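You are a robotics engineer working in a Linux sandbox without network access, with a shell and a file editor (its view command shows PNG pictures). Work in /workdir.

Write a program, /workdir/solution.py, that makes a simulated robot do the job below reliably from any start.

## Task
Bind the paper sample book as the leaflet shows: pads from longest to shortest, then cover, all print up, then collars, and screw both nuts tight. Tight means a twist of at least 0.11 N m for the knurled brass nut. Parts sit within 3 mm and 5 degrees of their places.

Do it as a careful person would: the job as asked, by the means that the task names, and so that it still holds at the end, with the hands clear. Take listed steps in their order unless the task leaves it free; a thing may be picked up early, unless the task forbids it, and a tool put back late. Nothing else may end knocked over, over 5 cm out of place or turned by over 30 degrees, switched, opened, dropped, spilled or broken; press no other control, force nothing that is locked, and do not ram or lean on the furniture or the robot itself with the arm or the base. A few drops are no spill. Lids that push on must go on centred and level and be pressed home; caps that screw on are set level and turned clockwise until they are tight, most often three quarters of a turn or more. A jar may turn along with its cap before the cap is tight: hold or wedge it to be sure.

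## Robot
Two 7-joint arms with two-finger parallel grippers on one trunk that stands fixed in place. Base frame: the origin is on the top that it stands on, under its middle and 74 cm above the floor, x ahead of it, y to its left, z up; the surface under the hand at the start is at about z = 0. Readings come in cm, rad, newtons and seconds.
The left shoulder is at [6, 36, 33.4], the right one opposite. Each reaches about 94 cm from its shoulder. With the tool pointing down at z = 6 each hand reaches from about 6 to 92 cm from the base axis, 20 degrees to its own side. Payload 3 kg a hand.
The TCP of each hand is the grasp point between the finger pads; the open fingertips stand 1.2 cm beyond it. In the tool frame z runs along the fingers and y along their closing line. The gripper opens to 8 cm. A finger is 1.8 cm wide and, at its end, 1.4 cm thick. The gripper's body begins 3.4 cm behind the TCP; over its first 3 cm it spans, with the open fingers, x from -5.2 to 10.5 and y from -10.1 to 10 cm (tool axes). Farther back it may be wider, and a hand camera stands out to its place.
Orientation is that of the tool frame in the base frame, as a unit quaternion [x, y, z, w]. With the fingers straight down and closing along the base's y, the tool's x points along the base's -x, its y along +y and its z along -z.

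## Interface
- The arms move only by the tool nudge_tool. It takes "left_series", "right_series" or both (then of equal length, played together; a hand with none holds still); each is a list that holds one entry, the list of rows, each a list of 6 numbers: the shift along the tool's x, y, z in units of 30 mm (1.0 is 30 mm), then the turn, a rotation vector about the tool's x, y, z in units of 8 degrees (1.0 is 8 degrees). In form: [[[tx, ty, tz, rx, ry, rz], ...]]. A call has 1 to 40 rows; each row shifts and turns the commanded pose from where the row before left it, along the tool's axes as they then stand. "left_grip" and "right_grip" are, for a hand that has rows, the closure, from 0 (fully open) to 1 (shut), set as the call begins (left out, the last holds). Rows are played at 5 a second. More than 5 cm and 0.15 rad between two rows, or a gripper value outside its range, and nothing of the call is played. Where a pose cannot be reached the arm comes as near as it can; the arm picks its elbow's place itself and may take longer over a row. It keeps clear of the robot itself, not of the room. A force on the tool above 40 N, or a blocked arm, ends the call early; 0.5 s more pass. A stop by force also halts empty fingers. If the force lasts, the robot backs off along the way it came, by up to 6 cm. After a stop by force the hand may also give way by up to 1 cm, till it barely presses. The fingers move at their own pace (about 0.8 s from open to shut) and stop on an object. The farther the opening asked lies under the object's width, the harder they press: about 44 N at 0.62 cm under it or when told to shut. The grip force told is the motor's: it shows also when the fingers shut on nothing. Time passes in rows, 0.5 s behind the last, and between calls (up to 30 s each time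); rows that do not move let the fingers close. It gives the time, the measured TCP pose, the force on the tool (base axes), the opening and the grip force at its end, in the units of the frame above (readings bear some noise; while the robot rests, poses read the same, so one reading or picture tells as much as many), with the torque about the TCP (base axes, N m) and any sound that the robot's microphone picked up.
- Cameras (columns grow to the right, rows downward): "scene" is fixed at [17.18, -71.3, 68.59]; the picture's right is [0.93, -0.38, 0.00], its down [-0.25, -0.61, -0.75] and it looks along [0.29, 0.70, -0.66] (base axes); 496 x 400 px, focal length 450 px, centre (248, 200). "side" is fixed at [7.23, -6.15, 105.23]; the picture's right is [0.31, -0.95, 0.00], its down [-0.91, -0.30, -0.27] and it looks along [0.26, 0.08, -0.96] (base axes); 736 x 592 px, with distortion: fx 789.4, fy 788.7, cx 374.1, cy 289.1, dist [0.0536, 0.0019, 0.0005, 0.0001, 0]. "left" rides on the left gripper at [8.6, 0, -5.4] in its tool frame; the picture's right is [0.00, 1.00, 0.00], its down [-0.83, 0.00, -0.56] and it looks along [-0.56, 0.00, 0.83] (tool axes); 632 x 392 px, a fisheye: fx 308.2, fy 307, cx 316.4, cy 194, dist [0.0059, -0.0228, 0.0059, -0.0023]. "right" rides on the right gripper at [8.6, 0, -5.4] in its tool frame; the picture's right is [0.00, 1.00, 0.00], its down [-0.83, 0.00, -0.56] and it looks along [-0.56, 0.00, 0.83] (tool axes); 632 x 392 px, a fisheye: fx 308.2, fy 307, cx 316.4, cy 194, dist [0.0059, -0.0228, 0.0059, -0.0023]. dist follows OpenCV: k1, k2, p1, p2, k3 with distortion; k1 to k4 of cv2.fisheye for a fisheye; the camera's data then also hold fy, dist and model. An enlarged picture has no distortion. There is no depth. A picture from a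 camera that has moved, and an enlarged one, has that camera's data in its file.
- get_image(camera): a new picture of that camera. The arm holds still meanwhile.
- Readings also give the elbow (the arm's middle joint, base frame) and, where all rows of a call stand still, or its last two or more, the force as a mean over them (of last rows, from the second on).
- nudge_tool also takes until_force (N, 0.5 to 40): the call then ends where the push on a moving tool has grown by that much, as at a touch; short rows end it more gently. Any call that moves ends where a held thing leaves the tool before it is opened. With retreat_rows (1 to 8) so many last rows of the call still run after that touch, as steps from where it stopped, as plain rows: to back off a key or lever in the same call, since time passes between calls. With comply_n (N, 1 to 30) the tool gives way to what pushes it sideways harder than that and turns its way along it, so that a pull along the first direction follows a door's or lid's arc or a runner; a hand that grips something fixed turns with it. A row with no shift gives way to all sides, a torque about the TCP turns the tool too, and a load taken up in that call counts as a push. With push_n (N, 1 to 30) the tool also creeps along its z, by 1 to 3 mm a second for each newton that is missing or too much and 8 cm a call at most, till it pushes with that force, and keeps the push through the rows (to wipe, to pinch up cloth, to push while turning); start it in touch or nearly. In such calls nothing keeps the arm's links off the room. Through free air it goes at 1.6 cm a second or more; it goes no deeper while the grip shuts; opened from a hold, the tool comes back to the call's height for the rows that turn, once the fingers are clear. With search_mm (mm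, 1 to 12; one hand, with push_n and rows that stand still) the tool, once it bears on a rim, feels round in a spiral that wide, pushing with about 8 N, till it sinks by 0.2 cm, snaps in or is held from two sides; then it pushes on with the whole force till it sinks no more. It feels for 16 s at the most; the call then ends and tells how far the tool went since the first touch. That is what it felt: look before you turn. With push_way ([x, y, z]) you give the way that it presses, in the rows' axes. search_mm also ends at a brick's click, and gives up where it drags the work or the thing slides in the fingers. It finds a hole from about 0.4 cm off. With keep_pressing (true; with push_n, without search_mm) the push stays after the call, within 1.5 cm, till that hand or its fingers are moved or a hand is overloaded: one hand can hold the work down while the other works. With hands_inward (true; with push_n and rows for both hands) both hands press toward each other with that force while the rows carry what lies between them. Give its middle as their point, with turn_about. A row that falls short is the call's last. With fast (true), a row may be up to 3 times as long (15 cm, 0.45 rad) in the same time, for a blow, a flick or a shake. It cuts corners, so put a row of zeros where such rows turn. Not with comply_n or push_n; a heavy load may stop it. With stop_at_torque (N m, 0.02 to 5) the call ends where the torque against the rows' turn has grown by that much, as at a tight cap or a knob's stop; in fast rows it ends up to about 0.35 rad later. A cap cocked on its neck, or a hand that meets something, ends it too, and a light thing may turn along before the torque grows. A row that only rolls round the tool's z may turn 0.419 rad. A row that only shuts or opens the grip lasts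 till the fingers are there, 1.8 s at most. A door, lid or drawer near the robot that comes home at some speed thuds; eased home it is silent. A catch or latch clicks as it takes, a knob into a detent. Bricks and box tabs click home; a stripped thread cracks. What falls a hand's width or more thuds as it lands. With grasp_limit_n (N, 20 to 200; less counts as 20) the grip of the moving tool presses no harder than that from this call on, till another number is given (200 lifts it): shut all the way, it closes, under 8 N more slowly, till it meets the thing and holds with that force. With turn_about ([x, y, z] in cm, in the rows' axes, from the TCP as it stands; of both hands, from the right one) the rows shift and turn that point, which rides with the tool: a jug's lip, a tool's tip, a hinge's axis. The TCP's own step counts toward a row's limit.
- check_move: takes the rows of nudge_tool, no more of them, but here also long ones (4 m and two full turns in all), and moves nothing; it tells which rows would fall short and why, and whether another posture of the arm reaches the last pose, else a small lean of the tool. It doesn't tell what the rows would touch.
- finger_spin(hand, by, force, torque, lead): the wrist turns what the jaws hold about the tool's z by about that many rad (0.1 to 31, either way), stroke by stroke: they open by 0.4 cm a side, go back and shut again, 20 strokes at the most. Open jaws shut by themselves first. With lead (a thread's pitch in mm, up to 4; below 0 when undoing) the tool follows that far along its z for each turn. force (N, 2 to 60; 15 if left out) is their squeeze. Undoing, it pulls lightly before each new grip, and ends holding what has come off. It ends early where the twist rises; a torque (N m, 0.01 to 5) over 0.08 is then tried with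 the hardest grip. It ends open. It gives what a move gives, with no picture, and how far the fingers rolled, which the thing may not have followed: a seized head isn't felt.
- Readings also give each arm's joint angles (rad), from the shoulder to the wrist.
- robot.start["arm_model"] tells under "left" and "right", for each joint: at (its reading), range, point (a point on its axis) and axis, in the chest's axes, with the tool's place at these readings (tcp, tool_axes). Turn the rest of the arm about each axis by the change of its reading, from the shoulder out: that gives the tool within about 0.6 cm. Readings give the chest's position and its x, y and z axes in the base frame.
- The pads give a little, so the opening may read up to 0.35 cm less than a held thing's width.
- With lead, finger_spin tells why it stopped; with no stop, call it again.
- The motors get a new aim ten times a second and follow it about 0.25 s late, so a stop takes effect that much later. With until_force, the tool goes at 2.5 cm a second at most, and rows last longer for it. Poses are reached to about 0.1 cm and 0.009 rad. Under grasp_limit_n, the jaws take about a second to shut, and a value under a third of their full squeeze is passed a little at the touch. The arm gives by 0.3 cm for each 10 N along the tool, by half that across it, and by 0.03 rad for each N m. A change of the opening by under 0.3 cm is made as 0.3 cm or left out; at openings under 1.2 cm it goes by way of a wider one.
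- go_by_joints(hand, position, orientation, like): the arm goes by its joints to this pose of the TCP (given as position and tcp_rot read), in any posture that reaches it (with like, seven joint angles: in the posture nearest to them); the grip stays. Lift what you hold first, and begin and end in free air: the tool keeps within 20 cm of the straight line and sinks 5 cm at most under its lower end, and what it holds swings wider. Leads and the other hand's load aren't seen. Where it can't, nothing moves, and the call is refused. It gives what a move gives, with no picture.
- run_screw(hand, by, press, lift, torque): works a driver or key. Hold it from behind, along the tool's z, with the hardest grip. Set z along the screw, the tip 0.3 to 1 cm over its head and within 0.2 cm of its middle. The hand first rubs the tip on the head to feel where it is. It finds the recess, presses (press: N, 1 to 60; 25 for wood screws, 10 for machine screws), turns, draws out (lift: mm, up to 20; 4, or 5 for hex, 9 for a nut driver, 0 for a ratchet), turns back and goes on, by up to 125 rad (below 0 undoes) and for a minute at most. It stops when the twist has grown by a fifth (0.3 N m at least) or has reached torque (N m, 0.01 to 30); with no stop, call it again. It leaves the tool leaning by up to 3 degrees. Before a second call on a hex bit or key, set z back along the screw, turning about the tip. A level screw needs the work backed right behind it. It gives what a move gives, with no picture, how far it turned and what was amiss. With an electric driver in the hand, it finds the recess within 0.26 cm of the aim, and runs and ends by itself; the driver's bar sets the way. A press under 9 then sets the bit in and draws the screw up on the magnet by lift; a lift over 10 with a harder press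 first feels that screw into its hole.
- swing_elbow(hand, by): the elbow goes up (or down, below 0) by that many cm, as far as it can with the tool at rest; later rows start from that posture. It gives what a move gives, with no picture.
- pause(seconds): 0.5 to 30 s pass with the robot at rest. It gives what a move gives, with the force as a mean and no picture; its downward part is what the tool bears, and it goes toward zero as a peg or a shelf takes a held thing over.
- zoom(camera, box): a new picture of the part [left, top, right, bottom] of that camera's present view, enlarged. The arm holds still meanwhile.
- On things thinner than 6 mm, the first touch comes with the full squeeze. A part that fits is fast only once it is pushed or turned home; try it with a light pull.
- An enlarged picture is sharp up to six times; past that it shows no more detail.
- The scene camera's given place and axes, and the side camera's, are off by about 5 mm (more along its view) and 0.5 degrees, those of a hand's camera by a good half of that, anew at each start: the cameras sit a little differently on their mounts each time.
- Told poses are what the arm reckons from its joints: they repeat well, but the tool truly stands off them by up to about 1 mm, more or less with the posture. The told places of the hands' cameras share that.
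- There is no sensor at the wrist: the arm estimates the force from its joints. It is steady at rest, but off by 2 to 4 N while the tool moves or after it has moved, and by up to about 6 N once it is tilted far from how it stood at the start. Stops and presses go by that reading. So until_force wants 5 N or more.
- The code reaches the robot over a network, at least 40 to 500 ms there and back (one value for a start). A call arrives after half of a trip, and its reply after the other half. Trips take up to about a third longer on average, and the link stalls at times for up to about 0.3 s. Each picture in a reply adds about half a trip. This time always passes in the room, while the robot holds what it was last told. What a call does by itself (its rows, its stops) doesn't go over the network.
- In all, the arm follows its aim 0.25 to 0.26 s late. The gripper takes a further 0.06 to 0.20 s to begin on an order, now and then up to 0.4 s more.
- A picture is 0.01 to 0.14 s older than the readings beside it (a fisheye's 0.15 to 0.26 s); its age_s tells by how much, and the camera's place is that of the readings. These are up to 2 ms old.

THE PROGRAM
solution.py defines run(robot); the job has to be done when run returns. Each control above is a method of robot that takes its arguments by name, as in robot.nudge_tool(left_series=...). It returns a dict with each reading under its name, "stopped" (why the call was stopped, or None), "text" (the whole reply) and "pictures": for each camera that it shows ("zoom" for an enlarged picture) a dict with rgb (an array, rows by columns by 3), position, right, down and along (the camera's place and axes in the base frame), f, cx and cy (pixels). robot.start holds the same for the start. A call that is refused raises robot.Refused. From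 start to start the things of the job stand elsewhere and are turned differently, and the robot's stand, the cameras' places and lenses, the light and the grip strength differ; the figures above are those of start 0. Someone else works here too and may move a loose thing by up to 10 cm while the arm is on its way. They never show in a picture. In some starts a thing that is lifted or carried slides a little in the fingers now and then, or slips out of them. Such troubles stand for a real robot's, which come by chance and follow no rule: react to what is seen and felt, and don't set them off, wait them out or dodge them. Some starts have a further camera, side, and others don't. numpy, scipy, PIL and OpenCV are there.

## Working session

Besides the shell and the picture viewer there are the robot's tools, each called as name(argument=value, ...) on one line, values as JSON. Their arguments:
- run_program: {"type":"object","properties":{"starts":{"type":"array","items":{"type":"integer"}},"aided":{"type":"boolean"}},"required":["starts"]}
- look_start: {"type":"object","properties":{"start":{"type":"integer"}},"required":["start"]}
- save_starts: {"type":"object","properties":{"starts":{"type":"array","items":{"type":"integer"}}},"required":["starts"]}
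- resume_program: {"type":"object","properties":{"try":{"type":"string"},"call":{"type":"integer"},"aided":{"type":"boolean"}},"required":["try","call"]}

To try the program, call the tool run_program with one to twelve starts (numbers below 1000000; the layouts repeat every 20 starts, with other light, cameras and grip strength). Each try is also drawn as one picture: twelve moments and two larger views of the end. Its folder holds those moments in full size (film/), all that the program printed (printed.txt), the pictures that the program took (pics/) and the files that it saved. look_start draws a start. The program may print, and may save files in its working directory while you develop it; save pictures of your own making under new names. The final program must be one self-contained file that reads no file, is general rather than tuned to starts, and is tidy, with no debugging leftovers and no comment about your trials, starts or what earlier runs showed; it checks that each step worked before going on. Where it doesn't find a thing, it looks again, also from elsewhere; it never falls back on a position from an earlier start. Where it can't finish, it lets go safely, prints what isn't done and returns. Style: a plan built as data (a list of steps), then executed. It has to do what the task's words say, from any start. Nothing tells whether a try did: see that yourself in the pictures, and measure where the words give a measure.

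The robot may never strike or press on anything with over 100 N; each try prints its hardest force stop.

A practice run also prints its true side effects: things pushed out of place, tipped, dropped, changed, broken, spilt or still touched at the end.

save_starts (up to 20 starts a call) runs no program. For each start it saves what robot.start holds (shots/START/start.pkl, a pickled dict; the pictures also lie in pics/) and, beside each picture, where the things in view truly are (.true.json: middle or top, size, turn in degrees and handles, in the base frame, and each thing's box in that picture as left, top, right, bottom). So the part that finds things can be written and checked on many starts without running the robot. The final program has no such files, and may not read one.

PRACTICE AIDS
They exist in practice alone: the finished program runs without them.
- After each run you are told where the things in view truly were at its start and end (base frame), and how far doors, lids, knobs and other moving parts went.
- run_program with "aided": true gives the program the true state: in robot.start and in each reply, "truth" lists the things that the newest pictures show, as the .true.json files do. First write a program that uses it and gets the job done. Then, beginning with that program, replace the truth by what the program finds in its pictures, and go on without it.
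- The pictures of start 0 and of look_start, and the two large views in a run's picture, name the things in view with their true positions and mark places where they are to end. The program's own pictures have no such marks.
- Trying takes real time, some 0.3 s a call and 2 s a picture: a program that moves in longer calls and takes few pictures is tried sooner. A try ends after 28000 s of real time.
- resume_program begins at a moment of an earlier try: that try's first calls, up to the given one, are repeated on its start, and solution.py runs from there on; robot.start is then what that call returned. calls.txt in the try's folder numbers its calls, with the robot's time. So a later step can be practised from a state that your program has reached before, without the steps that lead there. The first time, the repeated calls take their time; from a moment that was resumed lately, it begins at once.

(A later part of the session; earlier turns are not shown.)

```bash
cd /workdir && ls && wc -l src/*.py && cat src/g_job.py
```

```text
build.py
dev.py
ed.py
exp
fd.py
head0.py
head1.py
kin.py
lastviews.py
lg.py
lg.sh
ls.sh
mont.py
mounts.pkl
o.png
o2.png
pics
pk.py
runs
shots
sm.py
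solution.py
src
src_bak036
src_bak038
src_bak041
st.py
start0
strip.py
t1.py
t10.py
t11.py
t2.py
t20.py
t21.py
t22.py
t23.py
t24.py
t25.py
t26.py
t27.py
t28.py
t3.py
t30.py
t31.py
t32.py
t33.py
t34.py
t35.py
t36.py
t4.py
t40.py
t41.py
t42.py
t5.py
t50.py
t51.py
t52.py
t53.py
t54.py
t55.py
t56.py
t57.py
t58.py
t59.py
t6.py
t60.py
t7.py
t8.py
t9.py
v
vu.py
   101 src/a_geometry.py
   102 src/b_shapes.py
   133 src/c_things.py
   297 src/d_vision.py
   221 src/e_hands.py
   426 src/f_bench.py
   625 src/g_job.py
   152 src/z_debug.py
  2057 total
# ---------------------------------------------------------------------------------- handling

Grasp = namedtuple("Grasp", "cost hold width opening")
Grasp.__doc__ = "A way to take a thing: its pose in the tool, its width there, and the fingers' opening on the way in."

GRIP_FORCE = 32
STEEP = 40
HANDOVER = Pose((40, 0, 26), turn(Z, 90) @ turn(Y, 90))
PITCHES = (0, 10, 20, 30, 40, 50, -10, -25)
FINGER_ROOM = ((0.45, 0.0), (0.2, 0.5), (0.05, 1.5))  # room to spare, and what it adds to a grasp's cost


def sheet_grasps(thing, offsets, facings):
    """Across the sheet at these offsets from its middle, the camera toward its holes (180) or away (0)."""
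    depths = ((1.8 * thing.half[2], 0), (thing.half[2], 0.3), (0.1, 0.7), (-0.8 * thing.half[2], 1.3))
    best_view = np.clip(4 * (thing.mouth[0] - 4), 0, 18)
    for offset, facing, pitch, (depth, shallowness), opening in itertools.product(
            offsets, facings, PITCHES, depths, (7.0, 6.3)):
        R = pointing_down(facing, pitch)
        ahead = turn(Z, facing) @ -X
        p = offset * X - 0.9 * np.sin(np.radians(pitch)) * ahead + (finger_drop(pitch) - depth - thing.half[2]) * Z
        cost = abs(offset - 0.4) / 3 + abs(pitch - best_view) / 40 + shallowness * (1 + abs(pitch) / 80) + (7 - opening) / 2
        yield Grasp(cost, Pose(p, R).inverse, SHEET_WIDTH, opening)


def upright_grasps(part):
    """From straight above, so that the grooves in the fingers centre the collar or nut."""
    heights = (0.18, 0.35) if part.shape is COLLAR else (0.4, 0.65, 0.95)
    for yaw, height, play in itertools.product(range(-190, 41, 10), heights, (1.0, 0.55)):
        tool = Pose(part.pose.p + (FINGER_REACH + height - part.half[2]) * Z, pointing_down(yaw))
        cost = abs(yaw) / 200 + 2 * (height - heights[0]) + (1 - play)
        yield Grasp(cost, tool.inverse @ level(part.pose.p, 0), 2 * part.half[0], 2 * part.half[0] + play)


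def shifting_grasps(part):
    """All ways to pinch a collar or nut. Best are those from which the hand, by pitching, can stand it up."""
    for yaw, pitch in itertools.product(heading(part.pose.R[:, 2]) + np.arange(0, 360, 15), PITCHES):
        R = pointing_down(yaw, pitch).T @ part.pose.R
        sides = [part.shape.contacts(side * R[1]) @ R.T for side in (1, -1)]
        width, askew = np.ptp(np.vstack(sides)[:, 1]), 45 - abs(angle_between(R[:, 2], Y) % 90 - 45)
        cost = part.unrest(pointing_down(0, righting_pitch(part, R)) @ R) / 12 + askew / 15 + abs(pitch) / 100
        for x, z in itertools.product(np.linspace(-0.75, 0.75, 7), np.linspace(0.45, 1.45, 5)):
            inside = min(np.minimum(FINGER_HALF_WIDTH - np.abs(points[:, 0] + x), FINGER_REACH - points[:, 2] - z).max()
                         for points in sides)
            for play in (1.0, 0.55) if inside > 0.28 else ():
                yield Grasp(cost + 2 * x ** 2 + 2 * (z - 0.4) ** 2 + (1 - play), Pose((x, 0, z), R), width, width + play)


def righting_pitch(part, R):
    """The pitch at which to set down a collar or nut that has these axes in the tool."""
    return min(range(-25, 51, 5), key=lambda pitch: part.unrest(pointing_down(0, pitch) @ R) + abs(pitch) / 10)


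class Handler(Bench):
    """Picking things up and putting them down."""

    def touches_down(self, thing, grasp, tool):
        """Whether the open fingers all but stand on the surface that a sheet lies on."""
        return not thing.is_round and not self.has_room(tool.shifted(-0.2 * Z), grasp.opening, thing, padding=0)

    def fits(self, thing, grasp, tool, padding):
        """Whether the hand has room for a grasp, and closes on nothing but the thing even if it comes a little low."""
        if not self.has_room(tool, grasp.opening, thing, padding):
            return False
        slack = 0.0 if thing.is_round or self.touches_down(thing, grasp, tool) else 0.1
        return self.has_room(tool.shifted(-slack * Z), grasp.width - 0.3, thing, padding=0)

    def choose_grasp(self, hand, thing, grasps, destinations):
        """The best grasp with room for the hand, from which it can also get to one of the destinations."""
        def reachable(tool):
            key = tuple(np.round(np.r_[tool.p[:2] / 1.5, rotvec(tool.R) * 8]))
            if key not in known:
                known[key] = self.can_reach(hand, tool)
            return known[key]

        known, options = {}, []
        for grasp in grasps:
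            tool = thing.pose @ grasp.hold.inverse
            cost = grasp.cost + hand.strain(tool) + sum(sameness(tool, tried) for tried in thing.tried_grasps)
            options += [(cost + tightness, grasp, tool, padding) for padding, tightness in FINGER_ROOM]
        for _, grasp, tool, padding in sorted(options, key=lambda option: option[0]):
            if self.fits(thing, grasp, tool, padding) and reachable(tool):
                if any(reachable(goal) for goal in itertools.islice(destinations(thing, grasp.hold), 4)):
                    return grasp
        return None

    def pick_up(self, hand, thing, grasps, destinations):
        """Take the thing by the best of the grasps; False if none of them will do."""
        for _ in range(4):
            grasp = self.choose_grasp(hand, thing, grasps, destinations)
            if grasp is None:
                break
            if not hand.calibrated:
                self.calibrate(hand)
            self.travel(hand, (thing.pose @ grasp.hold.inverse).shifted(APPROACH * Z), opening=grasp.opening)
            self.last_look(hand, thing)
            tool = thing.pose @ grasp.hold.inverse
            thing.tried_grasps.append(tool)
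            if self.fits(thing, grasp, tool.shifted(0.04 * Z), padding=0) and hand.reaches(tool):
                self.take(hand, thing, grasp, tool)
                self.lift(hand)
                return True
        return False

    def take(self, hand, thing, grasp, tool):
        """Go down and close. For a sheet that lies flat on something, the fingers first feel for that surface."""
        further = 0.4 * self.touches_down(thing, grasp, tool)
        hand.settle(tool.shifted(1.6 * Z), tolerance=0.1)
        meant = hand.aim.shifted(-1.6 * Z)
        short = hand.feel(meant.shifted(-further * Z))
        if short > 0.35 + further:
            raise Setback(f"the fingers landed on something beside the {thing.name}")
        if short or further:
            hand.move(hand.aim.shifted((0.04 if further else 0.12) * Z) if short else meant)
        self.grip(hand, thing, grasp)

    @staticmethod
    def grip(hand, thing, grasp):
        hand.close(GRIP_FORCE)
        if not -0.45 < hand.opening - grasp.width < 0.2:
            hand.open(grasp.opening)
            raise Setback(f"the fingers did not close on the {thing.name}")
        hand.load, hand.hold = thing, grasp.hold

    def lift(self, hand):
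        """Raise the load clear of the posts. A sheet that may hang on them is levelled first, or it would jam."""
        thing, rise = hand.load, APPROACH
        mouth = thing.pose @ thing.mouth
        if self.at_posts(thing, thing.pose):
            rise = max(TIP_HEIGHT + 1 - mouth[2], 1.5)
            if not thing.is_round and mouth[2] > thing.pose.p[2] and thing.pose.tilt < STEEP:
                hand.move(hand.aim.turned(aligning(thing.pose.R[:, 2], Z), mouth), step=0.3)
        hand.move(hand.aim.shifted(rise * Z), step=0.8)

    def last_look(self, hand, thing):
        """Just above the thing, make sure that it is still there and take its exact place."""
        if thing.is_round:
            view = hand.look(thing.pose.p + box_corners((1.5, 1.5, 1)))
            match = identify([view], thing.shape, [thing.pose], (0.5, 0.5) + (FIXED,) * 4, play=0.8, good=0.65)
        else:
            view = hand.look()
            match = self.refine(thing, [view], [thing.pose], play=1.2)
            self.refit_boards([view], thing.pose.p)
        if match.score < 0.45:
            raise Setback(f"the {thing.name} is no longer where it was")
        thing.pose = match.pose

    def check_load(self, hand):
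        """Measure how the load sits in the fingers; it may have slid or pivoted. Gives the picture."""
        thing, tool = hand.load, hand.pose
        held = tool @ hand.hold
        if thing.is_round:
            view = hand.look(held.p + box_corners((1, 1, 1)))
        else:
            front = thing.grid[(hand.hold @ thing.grid)[:, 0] > -1.5]
            view = hand.look(held @ front)
        pivot = tool @ (0, 0, 0.8)
        poses = [held.turned(turn(tool.R[:, 1], angle), pivot).shifted(-sag * Z)
                 for sag in (0, 0.4, 0.8) for angle in (0, -4, 4, -9, 9, -15, 15, -24, 24)]
        freedom = (0.4, 0.1, 0.4, FIXED, 6, FIXED) if thing.is_round else (0.5, 0.1, 0.4, 1, 6, 1)
        match = identify([view], thing.shape, poses, freedom, play=1.2, good=0.65, axes=tool.R)
        if match.score < 0.4:
            raise Setback(f"the {thing.name} sits askew in the fingers")
        hand.hold = tool.inverse @ match.pose
        return view

    def resting_places(self, thing, hold):
        """Tool poses at which a thing, held like this, can be left lying tidily; the nearest first."""
        return self.open_spots(thing, hold) if thing.is_round else self.vacant_slots(thing, hold)

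    def open_spots(self, part, hold):
        """On the emptied pad boards, a tipped part lying lengthwise so that the hand can pitch freely over it."""
        pitch = righting_pitch(part, hold.R)
        turns = [pointing_down(yaw, pitch) for yaw in sorted(range(-180, 180, 15), key=abs)]
        turns = [R for R in turns if part.unrest(R @ hold.R) < TOPPLING_LEAN or abs((R @ hold.R)[1, 2]) < 0.14]
        solid = np.vstack([HAND_BODY, *finger_parts(3.2), hold @ part.shape.rings[:, :3]])
        spots = [board.pose @ (x, y, BOARD_TOP / 2) for board in self.pad_boards for x in (-3, 3) for y in (-7.3, 7.3)]
        for spot in sorted(spots, key=lambda spot: np.linalg.norm(spot - part.pose.p)):
            if all(self.has_room(Pose(spot + 2 * Z, pointing_down(0, extreme)), 3.0, part) for extreme in (-25, 50)):
                for R in turns[:2]:
                    tool = Pose(spot - R @ hold.p, R).at_height(spot[2] + 0.12 - (solid @ R[2]).min())
                    if self.has_room(tool, 3.2, part):
                        yield tool

    def vacant_slots(self, thing, hold):
        """On the rails of the pad boards or, failing that, on the stack behind the posts."""
        blocks = self.blocks(thing)
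        slots = [level(board.pose @ (x, 0, 0), board.pose.yaw + swing).at_height(thing.height)
                 for board in self.pad_boards for x in MIDDLE_SLOTS for swing in (90, -90)
                 if abs(wrap(board.pose.yaw + swing - self.book.yaw)) < 90]
        slots.sort(key=lambda slot: np.linalg.norm(slot.p - thing.pose.p))
        for slot in (*slots, self.book @ thing.seat.shifted(-2.2 * X)):
            vacant = surface_heights(blocks, slot @ (1.05 * thing.grid)).max() < slot.p[2]
            if vacant and self.has_room((slot @ hold.inverse).shifted(0.2 * Z), 7.0, thing, padding=0.1):
                yield slot @ hold.inverse

    def put_down(self, hand):
        """Leave the load at a tidy place or, failing that, on whatever is under it."""
        thing = hand.load
        places = itertools.islice(self.resting_places(thing, hand.hold), 12)
        tool = next((tool for tool in places if self.can_reach(hand, tool)), None)
        if tool:
            self.travel(hand, tool.shifted(APPROACH * Z))
            hand.move(tool.shifted(1.2 * Z), step=0.8)
        hand.feel(tool.shifted(0.05 * Z) if tool else hand.aim.at_height(FINGER_REACH))
        left_at = hand.pose @ hand.hold
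        thing.pose = Pose(left_at.p) if thing.is_round else left_at
        hand.open(hand.opening + 1.4)
        hand.move(hand.aim.shifted(APPROACH * Z), step=0.8)

    def carry_aside(self, hand, thing, grasps):
        if not self.pick_up(hand, thing, grasps, self.resting_places):
            return False
        self.check_load(hand)
        self.put_down(hand)
        return True

    def ways_out(self, thing, grasps):
        """Shifts for a thing that is hemmed in; first those that leave it unpropped, with room for most grasps."""
        def merit(shift):
            way = thing.pose @ thing.grid + 0.12 * Z + np.linspace(0, 1, 9)[:, None, None] * shift
            clearance = np.minimum(distances(blocks, way, padding=-0.25).min(axis=1), 0)
            there, propped = thing.pose.shifted(shift), 0.0
            if not thing.is_round:
                there = level(there.p, there.yaw).at_height(self.ground_under(thing, there) + thing.half[2])
                propped = np.ptp(surface_heights(blocks, there @ (0.95 * thing.grid)))
            room = sum(self.fits(thing, grasp, there @ grasp.hold.inverse, 0.3) for grasp in sample)
            return np.sqrt(room) - propped + 20 * (clearance.min() - clearance[0]) - 0.05 * np.linalg.norm(shift)

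        blocks, sample = self.blocks(thing), grasps[::len(grasps) // 100 | 1]
        if thing.is_round:
            shifts = itertools.product((2, 3.5, 5, 7), range(0, 360, 30))
        else:
            shifts = itertools.product((1, 2, 3, 4.5, 6, 8, 10, 13), thing.pose.yaw + np.arange(0, 360, 90))
        return sorted((distance * turn(Z, angle) @ X for distance, angle in shifts), key=merit, reverse=True)

    def pushing_poses(self, thing, shift):
        """Where the shut fingers can stand behind a thing, as low as they can follow it through the shift."""
        way, points = unit(shift), thing.pose @ thing.grid
        points = points[np.abs((points - thing.pose.p) @ np.cross(way, Z)) < 0.7]
        rear = points[points @ way < (points @ way).min() + 0.3]
        for pitch, (swing, gap) in itertools.product((0, 25, -15), ((0, 1.6), (180, 1.6), (90, 2.2), (-90, 2.2))):
            behind = Pose(rear.mean(axis=0) - gap * way, pointing_down(heading(way) + swing, pitch))
            for dip in np.arange(1.6, 0.15, -0.07):
                start = behind.at_height(rear[:, 2].max() - dip + finger_drop(pitch))
                stroke = [start.shifted(t * (shift + 0.7 * way)) for t in np.linspace(0, 1, 8)]
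                if all(self.has_room(tool, 0.3, thing, padding=0.1) for tool in stroke):
< truncated lines 331-385 >
...8)
            if hand.load:
                self.put_down(hand)


# ----------------------------------------------------------------------------------- binding

SIGHTING_OFFSETS = ((2.4, 0), (3.4, 0), (4.5, 0), (5.5, 0), (0, 6.8), (0, -6.8), (-2.5, 6.8), (-2.5, -6.8))
ENTRY_DEPTH = 0.9
STROKE = 50
NUT_CLEAR, NUT_LIGHT_GRIP, NUT_HARD_GRIP = 2.3, 1.5, 0.0
TIGHT = 0.11
TWIST_MARGIN = 0.03
TWISTS_TO_STAND = 4
TRIAL_TURN = 6
STACK_GIVE = 0.08


class Binder(Handler):
    """The steps of the job. Each begins with a fresh look, so that it can be repeated after a setback."""

    def get_bearings(self):
        for hand in (self.right, self.left):
            if self.book is None and hand.aim.p[2] < 32:
                hand.move(hand.aim.at_height(33))
        self.survey()
        self.calibrate(self.left)
        self.survey()
        self.sweep_for(self.collars + self.nuts, self.cover_board.pose.p, stretches=3)

    def over_seat(self, thing, hold, height):
        """The tool pose that holds the thing level over its seat, with its mouth at this height over the tips."""
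        target = self.book @ thing.seat.at_height(height + thing.half[2])
        if not thing.is_round:
            return target @ hold.inverse
        R = pointing_down(self.book.yaw - 90 + (STROKE if thing.shape is NUT else -STROKE) * 0.8)
        R = aligning(R @ hold.R[:, 2], Z) @ R
        return Pose(target.p - R @ hold.p, R)

    def release_pose(self, thing, hold):
        """As low over the seat as the fingers can go."""
        tool = self.over_seat(thing, hold, (thing.seat @ thing.mouth)[2])
        overhang = (self.book @ thing.seat @ thing.mouth)[2] - (tool @ finger_parts(0)[0])[:, 2].min()
        return tool.shifted(max(overhang + 0.2, 0) * Z)

    def sighting_poses(self, thing, hold):
        """Tool poses that hold the thing beside the posts, so that the camera sees them past it."""
        above = self.over_seat(thing, hold, 0.9 + 0.9 * self.nuts[0].bound)
        ahead = unit(above.R[:, 0] * (1, 1, 0))
        tips = self.book @ box_corners((0.4, 2.2, 0.45)) - 0.45 * Z
        for back, aside in SIGHTING_OFFSETS:
            tool = above.shifted(aside * above.R[:, 1] - back * ahead)
            view = self.left.lens_at(tool, 2 * thing.half[1])
            view.cover(tool @ hold @ thing.corners)
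            if view.sees(tips).all():
                yield tool

    def seat_places(self, thing, hold):
        """The release pose, if the thing can be threaded when it is held like this."""
        tool = self.release_pose(thing, hold)
        room = thing.is_round or self.has_room(tool, 7.2, thing)
        return [tool] if room and any(self.sighting_poses(thing, hold)) else []

    def load_height(self):
        """How far the mouth of the left hand's load is over the tips."""
        return (self.book.inverse @ self.left.pose @ self.left.hold @ self.left.load.mouth)[2]

    def sight_posts(self):
        """Hold the load beside the posts and measure both."""
        hand, thing = self.left, self.left.load
        poses = self.sighting_poses(thing, hand.hold)
        tool = next((tool for tool in poses if hand.reaches(self.in_aisle(tool, tool.p[2]), tool)), None)
        if tool is None:
            raise Setback(f"the {thing.name} hides the posts")
        self.travel(hand, tool)
        view = self.check_load(hand)
        if not thing.is_round and holes_shown(view, thing, hand.pose @ hand.hold) < 0.45:
            raise Setback(f"the holes of the {thing.name} are not at this end")
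        self.locate_posts(hand)

    def enter(self, depth):
        """Bring the load down over the posts' tips by this much."""
        hand, thing = self.left, self.left.load
        for miss in ((0, 0), (0, 0), (0.12, 0), (-0.12, 0), (0, 0.12), (0, -0.12)):
            self.sight_posts()
            above = self.over_seat(thing, hand.hold, 0.4).shifted(self.book.R[:, :2] @ miss)
            hand.move(above.at_height(hand.aim.p[2]), step=1.5)
            hand.settle(above, hand.hold @ thing.mouth)
            hand.feel(hand.aim.shifted(-(0.4 + depth) * Z), step=0.08)
            self.check_load(hand)
            if self.load_height() < -0.6 * depth:
                return
            hand.move(hand.aim.shifted((1 + depth) * Z), step=0.4)
        raise Setback(f"the {thing.name} will not go onto the posts")

    def pass_shoulder(self):
        """A hole's rim catches where the thread meets the shank, so ease the load past it with a slight sway."""
        hand, thing = self.left, self.left.load
        for _ in range(4):
            drop = self.load_height() + THREAD_LENGTH + 0.3
            rows = np.arange(1, 33)
            hand.play([hand.aim.shifted(0.13 * np.sin(row * np.pi / 4) * self.book.R[:, 0] - drop * row / 32 * Z)
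                       for row in rows])
            self.check_load(hand)
            if self.load_height() < -THREAD_LENGTH - 0.15:
                return
            hand.settle(self.over_seat(thing, hand.hold, -ENTRY_DEPTH), hand.hold @ thing.mouth)
        raise Setback(f"the {thing.name} sticks on the posts")

    def slide_on(self):
        """Thread the sheet or collar that the left hand holds, let go of it at its seat and see that it lies there."""
        hand, thing = self.left, self.left.load
        self.enter(ENTRY_DEPTH)
        self.pass_shoulder()
        release = hand.aim.at_height(self.release_pose(thing, hand.hold).p[2])
        if hand.feel(release, step=0.25, force=8) > 0.6:
            raise Setback(f"the {thing.name} does not slide down the posts")
        self.let_go_and_check()

    def let_go_and_check(self):
        hand, thing = self.left, self.left.load
        hand.open(2 * thing.half[1] + (0.8 if thing.is_round else 1.6))
        thing.pose = self.book @ thing.seat
        raised = hand.aim.shifted(APPROACH * Z)
        hand.move(raised, raised, step=0.8)
        if thing.is_round:
            view = hand.look(thing.pose.p + box_corners((1.5, 1.5, 1)))
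            match = identify([view], thing.shape, [thing.pose], (0.1, 0.1, 0.5, 1, 1, FIXED), play=0.8, good=0.6)
        else:
            match = self.refine(thing, [hand.look()], [thing.pose], play=0.8)
        thing.pose = match.pose
        if match.score < 0.4 or not self.confirm_seated(thing):
            raise Setback(f"the {thing.name} did not settle in its place")

    def confirm_seated(self, thing):
        off = self.book.inverse @ thing.pose @ thing.mouth - thing.seat @ thing.mouth
        level_enough = (thing.lean(thing.pose.R) < 12 if thing.is_round else
                        thing.pose.tilt < 4.5 and abs(wrap(thing.pose.yaw - self.book.yaw)) < 5)
        thing.bound = bool(np.hypot(*off[:2]) < 0.5 and abs(off[2]) < 0.25 and level_enough)
        self.set_book(self.book)
        return thing.bound

    def add_sheet(self, index):
        thing = self.sheets[index]
        reach = thing.half[0] - 1
        for _ in range(6):
            self.survey()
            self.find_sheet(thing)
            if not thing.face_down and self.confirm_seated(thing):
                return
            grasps = list(sheet_grasps(thing, (0, 0.7, -0.7, 1.4, -1.4), [180]))
            if not self.pick_up(self.left, thing, grasps, self.seat_places):
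                self.rearrange(thing, list(sheet_grasps(thing, np.linspace(-reach, reach, int(reach) * 2 + 1), [180, 0])))
            elif thing.face_down:
                self.turn_over()
            else:
                self.slide_on()
                return
        raise Setback(f"the {thing.name} cannot be taken the right way round")

    def fetch(self, part):
        """Get a collar or nut upright into the left hand. False if it turns out to be in its place already."""
        for _ in range(4):
            self.survey()
            self.find_small_part(part)
            if self.confirm_seated(part):
                return False
            if part.lean(part.pose.R) < 8:
                part.pose = Pose(part.pose.p)
                if self.pick_up(self.left, part, list(upright_grasps(part)), self.seat_places):
                    return True
            self.rearrange(part, list(shifting_grasps(part)))
        raise Setback(f"the {part.name} cannot be stood upright")

    def add_collar(self, index):
        if self.fetch(self.collars[index]):
            self.slide_on()

    def add_nut(self, index):
        if self.fetch(self.nuts[index]):
            self.enter(NUT_SLIP_ON + 0.05)
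            self.let_go_and_check()

    def astride_book(self):
        """The right hand's pose with a finger on either side of the book's far end, well away from the nuts."""
        height = self.book.p[2] - TIP_HEIGHT + MAT_TOP + 0.25 + finger_drop(-25)
        return Pose(self.book @ (-17.6 * X), pointing_down(self.book.yaw, -25)).at_height(height)

    def steady_book(self):
        """Set the right hand astride the book, so that it cannot turn along with a nut."""
        hand = self.right
        if np.linalg.norm(hand.aim.p - self.astride_book().p) < 1.5:
            return
        self.survey()
        self.stand_over(self.left, self.book.p, (2, 0, 4), self.book.yaw - 90)
        self.travel(hand, self.astride_book().shifted(5 * Z), opening=FULL_OPENING)
        self.locate_posts(self.left)
        hand.settle(self.astride_book().shifted(2.5 * Z), tolerance=0.15)
        if hand.feel(hand.aim.shifted(-2.5 * Z)) > 0.3:
            raise Setback("the right hand landed on the book")

    def around_nut(self, index, yaw):
        """The left hand's pose for turning a nut; within the stroke its fingers miss the other one."""
        middle = self.book @ self.collars[index].seat.p + (COLLAR.half[2] + NUT.half[2]) * Z
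        return Pose(middle + 0.85 * Z, pointing_down(self.book.yaw - 90 + yaw))

    def hover_over_nut(self, index, yaw):
        self.travel(self.left, self.around_nut(index, yaw).shifted(APPROACH * Z), opening=NUT_CLEAR)

    def gap_under_nut(self, index):
        """Look at a nut from two sides; gives how far it is off its collar, below 0 once it squeezes the pads."""
        hand, nut, views = self.left, self.nuts[index], []
        for yaw in (-STROKE, STROKE):
            self.hover_over_nut(index, yaw)
            self.locate_posts(hand)
            views.append(hand.look(nut.pose.p + box_corners((1.5, 1.5, 1))))
        match = identify(views, NUT, [nut.pose], (0.3, 0.3, 0.4, 2, 2, FIXED), play=0.8, good=0.7)
        if match.score < 0.5:
            raise Setback("the nut is not to be seen on its post")
        nut.seat = nut.seat.at_height(match.pose.p[2] - self.book.p[2])
        return (nut.seat @ nut.mouth - self.collars[index].seat.p)[2] - COLLAR.half[2]

    def reach_for_nut(self, index):
        hand = self.left
        self.hover_over_nut(index, STROKE)
        self.locate_posts(hand)
        tool = self.around_nut(index, STROKE)
        hand.settle(tool.shifted(2.2 * Z))
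        if hand.feel(hand.aim.shifted(-2.2 * Z), step=0.25) > 0.3:
            raise Setback("the fingers landed on a nut")

    def leave_nut(self):
        self.left.move(self.left.aim.shifted(APPROACH * Z), step=1.2)

    def run_nut_down(self, index):
        """Spin a nut down onto its collar, with a grip so light that it slips once the nut is snug."""
        hand, nut = self.left, self.nuts[index]
        advance = THREAD_PITCH * 2 * STROKE / 360
        self.steady_book()
        for _ in range(4):
            gap = self.gap_under_nut(index)
            if gap < 0.06:
                return
            self.reach_for_nut(index)
            for _ in range(round((gap + STACK_GIVE) / advance)):
                hand.roll(2 * STROKE, NUT_LIGHT_GRIP)
                hand.roll(-2 * STROKE, NUT_CLEAR)
                nut.seat = nut.seat.shifted(-advance * Z)
            self.leave_nut()
        raise Setback("the nut does not go down")

    def try_twist(self):
        """Give the nut a short, hard twist. The torque that goes as the fingers open is what it stood."""
        hand = self.left
        hand.roll(TRIAL_TURN, NUT_HARD_GRIP)
        twisting = hand.read("moment")[2]
        hand.open(NUT_CLEAR)
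        return twisting - hand.read("moment")[2]

    def tighten_nut(self, index):
        """Turn the nut with the hardest grip until it has stood the twist asked for again and again."""
        hand, twists = self.left, []
        self.steady_book()
        self.hover_over_nut(index, STROKE)
        self.right.close(20)
        if abs(self.right.opening - SHEET_WIDTH) > 0.4:
            raise Setback("the right hand has no hold of the book")
        self.reach_for_nut(index)
        for _ in range(12):
            hand.roll(2 * STROKE - 3 * TRIAL_TURN, NUT_HARD_GRIP)
            hand.open(NUT_CLEAR)
            if sum(twist >= TIGHT + TWIST_MARGIN for twist in twists) >= TWISTS_TO_STAND:
                self.right.open(FULL_OPENING)
                self.leave_nut()
                print(f"The {POST_NAMES[index]} nut stood a twist of {max(twists):.2f} N m.")
                self.nuts[index].seat = self.nuts[index].seat.shifted(-STACK_GIVE * Z)
                return
            twists += [self.try_twist() for _ in range(3)]
            hand.roll(-2 * STROKE, NUT_CLEAR)
        raise Setback("the nut does not come tight")

    def withdraw(self):
        self.clear_hands()
        self.park(self.right)
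        self.park(self.left)

    def carry_out(self, step):
        for attempt in range(ATTEMPTS):
            try:
                if attempt:
                    self.clear_hands()
                step.action(self, *step.arguments)
                return True
            except (Setback, ValueError, cv2.error) as setback:
                print(f"{step.title}: {setback}")
        return False


# -------------------------------------------------------------------------------------- plan

Step = namedtuple("Step", "title action arguments")

ATTEMPTS = 8
SHEET_NAMES = [name for name, _, _ in PADS] + ["cover"]
POST_NAMES = ["first", "second"]
PLAN = [
    Step("find the parts", Binder.get_bearings, ()),
    *[Step(f"put on the {name}", Binder.add_sheet, (i,)) for i, name in enumerate(SHEET_NAMES)],
    *[Step(f"put on the {name} collar", Binder.add_collar, (i,)) for i, name in enumerate(POST_NAMES)],
    *[Step(f"put on the {name} nut", Binder.add_nut, (i,)) for i, name in enumerate(POST_NAMES)],
    *[Step(f"run the {name} nut down", Binder.run_nut_down, (i,)) for i, name in enumerate(POST_NAMES)],
    *[Step(f"tighten the {name} nut", Binder.tighten_nut, (i,)) for i, name in enumerate(POST_NAMES)],
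    Step("take the hands away", Binder.withdraw, ()),
]


def run(robot):
    binder = Binder(robot)
    for index, step in enumerate(PLAN):
        if not binder.carry_out(step):
            undone = PLAN[index:-1] if binder.carry_out(PLAN[-1]) else PLAN[index:]
            print("Not done:", "; ".join(step.title for step in undone))
            return
    print("The book is bound and both nuts are tight.")
```

```bash
cd /workdir && sed -n 228,300p src/g_job.py; cat src/e_hands.py
```

```text
            return np.sqrt(room) - propped + 20 * (clearance.min() - clearance[0]) - 0.05 * np.linalg.norm(shift)

        blocks, sample = self.blocks(thing), grasps[::len(grasps) // 100 | 1]
        if thing.is_round:
            shifts = itertools.product((2, 3.5, 5, 7), range(0, 360, 30))
        else:
            shifts = itertools.product((1, 2, 3, 4.5, 6, 8, 10, 13), thing.pose.yaw + np.arange(0, 360, 90))
        return sorted((distance * turn(Z, angle) @ X for distance, angle in shifts), key=merit, reverse=True)

    def pushing_poses(self, thing, shift):
        """Where the shut fingers can stand behind a thing, as low as they can follow it through the shift."""
        way, points = unit(shift), thing.pose @ thing.grid
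        points = points[np.abs((points - thing.pose.p) @ np.cross(way, Z)) < 0.7]
        rear = points[points @ way < (points @ way).min() + 0.3]
        for pitch, (swing, gap) in itertools.product((0, 25, -15), ((0, 1.6), (180, 1.6), (90, 2.2), (-90, 2.2))):
            behind = Pose(rear.mean(axis=0) - gap * way, pointing_down(heading(way) + swing, pitch))
            for dip in np.arange(1.6, 0.15, -0.07):
                start = behind.at_height(rear[:, 2].max() - dip + finger_drop(pitch))
                stroke = [start.shifted(t * (shift + 0.7 * way)) for t in np.linspace(0, 1, 8)]
                if all(self.has_room(tool, 0.3, thing, padding=0.1) for tool in stroke):
                    if self.has_room(start.shifted(APPROACH * Z), 0.3):
                        yield start, stroke[-1]
                    break

    def push_clear(self, hand, thing, grasps):
        """Slide a thing to where there is more room; False if this hand cannot get behind it."""
        for shift in self.ways_out(thing, grasps):
            for start, end in self.pushing_poses(thing, shift):
                if self.can_reach(hand, start) and self.can_reach(hand, end):
                    self.travel(hand, start.shifted(APPROACH * Z), opening=0.3)
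                    short = hand.feel(start)
                    if short > 0.4:
                        raise Setback(f"the fingers cannot get down behind the {thing.name}")
                    short = hand.feel(end.at_height(hand.aim.p[2] + 0.15 * bool(short)), step=0.3, force=12)
                    thing.pose = thing.pose.shifted(shift - short * unit(shift))
                    hand.move(hand.aim.shifted(APPROACH * Z - 0.5 * unit(shift)), step=0.8)
                    return True
        return False

    def turn_over(self):
        """Pass the left hand's sheet to the right hand, which takes it from its other side and lays it down."""
        left, right, thing = self.left, self.right, self.left.load
        self.check_load(left)
        held_at = left.hold.inverse.p[0]
        beside = Pose((held_at - np.copysign(2.8, held_at), 0, FINGER_REACH - thing.half[2] - 0.15), pointing_down(0))
        grasp = Grasp(0, beside.inverse, SHEET_WIDTH, 7.0)
        waiting = (overturned(HANDOVER) @ beside).turned(turn(Y, 180), HANDOVER.p).shifted(-8 * Y)
        self.travel(left, HANDOVER @ left.hold.inverse)
        self.travel(right, waiting, opening=grasp.opening)
        left.swing(Y, 90, HANDOVER.p)
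        right.swing(Y, -90, HANDOVER.p)
        right.move(right.aim.shifted(8.1 * Y), step=0.8)
        self.grip(right, thing, grasp)
        left.open(grasp.opening)
        left.move(left.aim.shifted(8 * Y), step=1.5)
        left.swing(Y, -90, HANDOVER.p)
        right.swing(Y, 90, HANDOVER.p)
        self.park(left)
        self.put_down(right)

    def rearrange(self, thing, grasps):
        """Move a thing that lies awkwardly to where the left hand can take it as it needs to."""
        hands = ((self.left, self.right), (self.right, self.left))
        for means, (hand, other) in itertools.product((self.carry_aside, self.push_clear), hands):
            self.park(other)
            if means(hand, thing, grasps):
                return
        raise Setback(f"neither hand can get at the {thing.name}")

    def clear_hands(self):
        """Put down whatever is held, and raise both hands out of the way."""
        for hand in (self.left, self.right):
            if not hand.load and hand.read("gripper_force") > 5:
# ------------------------------------------------------------------------------------- hands

FINGER_REACH = 1.28
FINGER_HALF_WIDTH = 0.9
FULL_OPENING = 8.0


class Setback(Exception):
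    """Something did not go as meant; the step begins again with a fresh look."""


def lofted(first, second, spacing):
    """Points on the faces of the solid between two sections, each given as (z, x from, x to, y from, y to)."""
    counts = (np.maximum(np.abs(np.diff(first[1:])), np.abs(np.diff(second[1:])))[::2] / spacing).astype(int) + 2
    levels = np.linspace(first, second, int(abs(second[0] - first[0]) / (2 * spacing)) + 2)
    return np.array([(x, y, z) for k, (z, x0, x1, y0, y1) in enumerate(levels)
                     for i, x in enumerate(np.linspace(x0, x1, counts[0]))
                     for j, y in enumerate(np.linspace(y0, y1, counts[1]))
                     if k == 0 or i in (0, counts[0] - 1) or j in (0, counts[1] - 1)])


FINGER_PAD = lofted((FINGER_REACH, -0.9, 0.9, 0, 1.4), (-0.7, -0.9, 0.9, 0, 1.5), 0.4)
FINGER_LINK = lofted((-0.7, -0.9, 0.9, 0.3, 1.5), (-3.4, -1, 1, 1.5, 3.1), 0.8)
HAND_BODY = np.vstack([lofted((-2.7, -2.7, 2.7, -10.4, 10.4), (-8, -2.7, 2.7, -10.4, 10.4), 1.1),
                       lofted((-4.2, -5.6, -2, -2, 2), (-8.7, -5.6, -2, -2, 2), 1.2),
                       lofted((-4.8, 9.2, 10.4, -2.4, 2.4), (-6.1, 6.8, 11, -2.4, 2.4), 1.0),
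                       lofted((-9, -5, 5, -5, 5), (-24, -6, 6, -6, 6), 3.5)])


def finger_parts(opening):
    return [(part + opening / 2 * Y) * [1, side, 1] for part in (FINGER_PAD, FINGER_LINK) for side in (1, -1)]


def finger_drop(pitch):
    """How far the fingers' lowest corner lies under the TCP."""
    return FINGER_REACH * np.cos(np.radians(pitch)) + FINGER_HALF_WIDTH * abs(np.sin(np.radians(pitch)))


def sameness(a, b):
    """1 for two tool poses that are alike; falls off as they have the fingers and the wrist in other places."""
    marks = np.array([(0, 2, 1), (0, -2, 1), (0, 0, -2)])
    return max(np.exp(-np.square(a @ marks - b @ (marks * (1, side, 1))).sum(axis=1).max() / 2) for side in (1, -1))


class Link:
    """The robot, with its latest readings."""

    def __init__(self, robot):
        self.robot, self.reading = robot, robot.start

    def call(self, control, **arguments):
        try:
            reply = getattr(self.robot, control)(**arguments)
        except self.robot.Refused as refusal:
            raise Setback(f"{control} was refused: {refusal}") from refusal
        if "left_position" in reply:
            self.reading = reply
        return reply


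class Hand:
    """One arm with its gripper and camera. `aim` follows the commanded pose, `hold` is the load's pose in the tool."""

    def __init__(self, link, side, shoulder, middle_yaw):
        self.link, self.side, self.shoulder, self.middle_yaw = link, side, np.array(shoulder), middle_yaw
        self.aim = self.pose
        self.lens = link.reading["pictures"][side]
        axes = np.column_stack([self.lens["right"], self.lens["down"], self.lens["along"]])
        self.mount = self.pose.inverse @ Pose(self.lens["position"], Rotation.from_matrix(axes).as_matrix())
        self.calibrated = False
        self.load = self.hold = self.posture = None

    def read(self, name):
        return self.link.reading[f"{self.side}_{name}"]

    @property
    def pose(self):
        return Pose(self.read("position"), Rotation.from_quat(self.read("tcp_rot")).as_matrix())

    @property
    def opening(self):
        return self.read("opening")

    def yaw_of(self, pose):
        """The tool's yaw, counted the way round that the wrist can go."""
        return wrap(heading(pose.R[:, 1]) - 90, self.middle_yaw)

    def strain(self, pose):
        """Grows as the wrist comes so near the shoulder that the arm can hardly fold enough."""
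        return max(0, 31 - np.linalg.norm((pose @ (-20 * Z))[:2] - self.shoulder)) / 3

    def path(self, waypoints, step, swing=7.0):
        poses = []
        for a, b in zip([self.aim, *waypoints], waypoints):
            spin = self.yaw_of(b) - self.yaw_of(a)
            lean = rotvec(turn(Z, -spin) @ b.R @ a.R.T)
            n = int(max(np.linalg.norm(b.p - a.p) / step, np.hypot(spin, np.degrees(np.linalg.norm(lean))) / swing)) + 1
            poses += [Pose(a.p + t * (b.p - a.p), turn(Z, t * spin) @ Rotation.from_rotvec(t * lean).as_matrix() @ a.R)
                      for t in np.arange(1, n + 1) / n]
        return poses

    def rows(self, poses):
        """Rows through the poses, and where they end; the rounding of each row is made up for in the next."""
        rows, at = [], self.aim
        for pose in poses:
            step = at.inverse @ pose
            shift, spin = np.round(step.p, 2), np.round(rotvec(step.R), 3)
            rows.append([float(v) for v in (*shift / 3, *np.degrees(spin) / 8)])
            at = at @ Pose(shift, Rotation.from_rotvec(spin).as_matrix())
        return rows, at

    def reaches(self, *waypoints):
        rows, _ = self.rows(self.path(waypoints, 60, 50))
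        return "fall short" not in self.link.call("check_move", **{f"{self.side}_series": [rows]})["text"]

    def play(self, poses, opening=None, **options):
        """Go through the poses. False if the tool, feeling its way as the options ask, did not get to their end."""
        if opening is not None:
            options[f"{self.side}_grip"] = float(1 - opening / FULL_OPENING)
        for first in range(0, len(poses), 40):
            rows, end = self.rows(poses[first:first + 40])
            stopped = self.link.call("nudge_tool", **{f"{self.side}_series": [rows]}, **options)["stopped"]
            astray = np.linalg.norm(self.pose.p - end.p) > 0.8 or np.linalg.norm(rotvec(self.pose.R @ end.R.T)) > 0.06
            self.aim = self.pose if stopped or astray else end
            if self.load and (self.opening < 0.35 or "left the tool" in (stopped or "")):
                self.lose_load()
            if (stopped or astray) and "until_force" in options:
                return False
            if stopped or astray:
                raise Setback(f"the {self.side} hand did not get through: {stopped or 'it fell short'}")
        return True

    def lose_load(self):
        thing, self.load = self.load, None
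        thing.pose = self.pose @ self.hold
        raise Setback(f"the {thing.name} slipped out of the fingers")

    def move(self, *waypoints, step=3.0, **options):
        return self.play(self.path(waypoints, step), **options)

    def feel(self, goal, step=0.12, force=6.5):
        """Go slowly toward the goal until something is in the way; gives how far short of it the tool is."""
        for _ in range(3):
            start = self.aim
            if self.move(goal, step=step, until_force=force):
                return 0.0
            if np.linalg.norm(self.aim.p - start.p) < 0.15:
                break
        return float(np.linalg.norm(self.aim.p - goal.p))

    def settle(self, goal, point=(0, 0, 0), tolerance=0.05):
        """Go to the goal and trim the aim until this point of the tool is where it should be."""
        self.move(goal, goal, step=1.5)
        for gain in (0.7, 0.5, 0.4, 0.3, 0.3, 0.3):
            error = goal @ point - self.pose @ point
            if np.hypot(*error[:2]) < tolerance and abs(error[2]) < 0.12:
                break
            trimmed = self.aim.shifted(gain * error)
            self.move(trimmed, trimmed)

    def roll(self, degrees, opening):
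        """Set the fingers, then turn about the tool's axis; clockwise from above if it points down."""
        angles = np.linspace(0, degrees, int(abs(degrees) / 21) + 2)
        self.play([self.aim @ Pose(R=turn(Z, angle)) for angle in angles], opening, grasp_limit_n=200)

    def swing(self, axis, degrees, about):
        self.play([self.aim.turned(turn(axis, angle), about) for angle in np.linspace(0, degrees, 15)])

    def open(self, opening):
        self.load = None
        self.move(self.aim, opening=opening)

    def close(self, force):
        self.move(self.aim, opening=0.0, grasp_limit_n=force)

    def rise(self, *heights):
        """Go straight up to the first of these heights that the arm can reach."""
        poses = [self.aim.at_height(z) for z in heights if z > self.aim.p[2]]
        for pose in itertools.islice(filter(self.reaches, poses), 1):
            self.move(pose, step=0.8)

    def keep_posture(self, goal):
        """Go to the goal by the joints, if the arm has drifted from the posture that it had at the first call."""
        joints = np.array(self.read("joint angles"))
        if self.posture is None:
            self.posture = joints
        if np.abs(joints - self.posture).max() > 0.2 or np.linalg.norm(goal.p - self.aim.p) > 2:
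            self.link.call("go_by_joints", hand=self.side, position=goal.p.tolist(), like=self.posture.tolist(),
                           orientation=Rotation.from_matrix(goal.R).as_quat().tolist())
            self.aim = self.pose

    def view_of(self, picture, pose, opening):
        focal = np.array([picture["f"], picture.get("fy", picture["f"])])
        centre = np.array([picture["cx"], picture["cy"]]) - 0.5
        view = View(picture["rgb"], pose @ self.mount, focal, centre, picture.get("dist"))
        for part in finger_parts(opening):
            view.cover(pose @ part)
        return view

    def lens_at(self, pose, opening):
        """The camera's geometry with the tool at this pose, for planning."""
        return self.view_of(self.lens, pose, opening)

    def look(self, points=None):
        """The camera's whole picture, or an enlarged one of the part that holds the points."""
        if points is None:
            picture = self.link.call("get_image", camera=self.side)["pictures"][self.side]
        else:
            picture = self.link.call("zoom", camera=self.side, box=self.box_around(points))["pictures"]["zoom"]
        view = self.view_of(picture, self.pose, self.opening)
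        view.free[view.rgb.max(axis=2) < 5] = 0
        return view

    def box_around(self, points):
        pixels = self.lens_at(self.pose, self.opening).project(points)
        size = np.array(self.lens["rgb"].shape[1::-1])
        middle = np.clip((pixels.min(axis=0) + pixels.max(axis=0)) / 2, 12, size - 12)
        half = np.minimum(np.maximum(np.ptp(pixels, axis=0) / 2 + 8, 45), np.minimum(middle, size - middle))
        return [int(v) for v in (*middle - half, *middle + half)]
```

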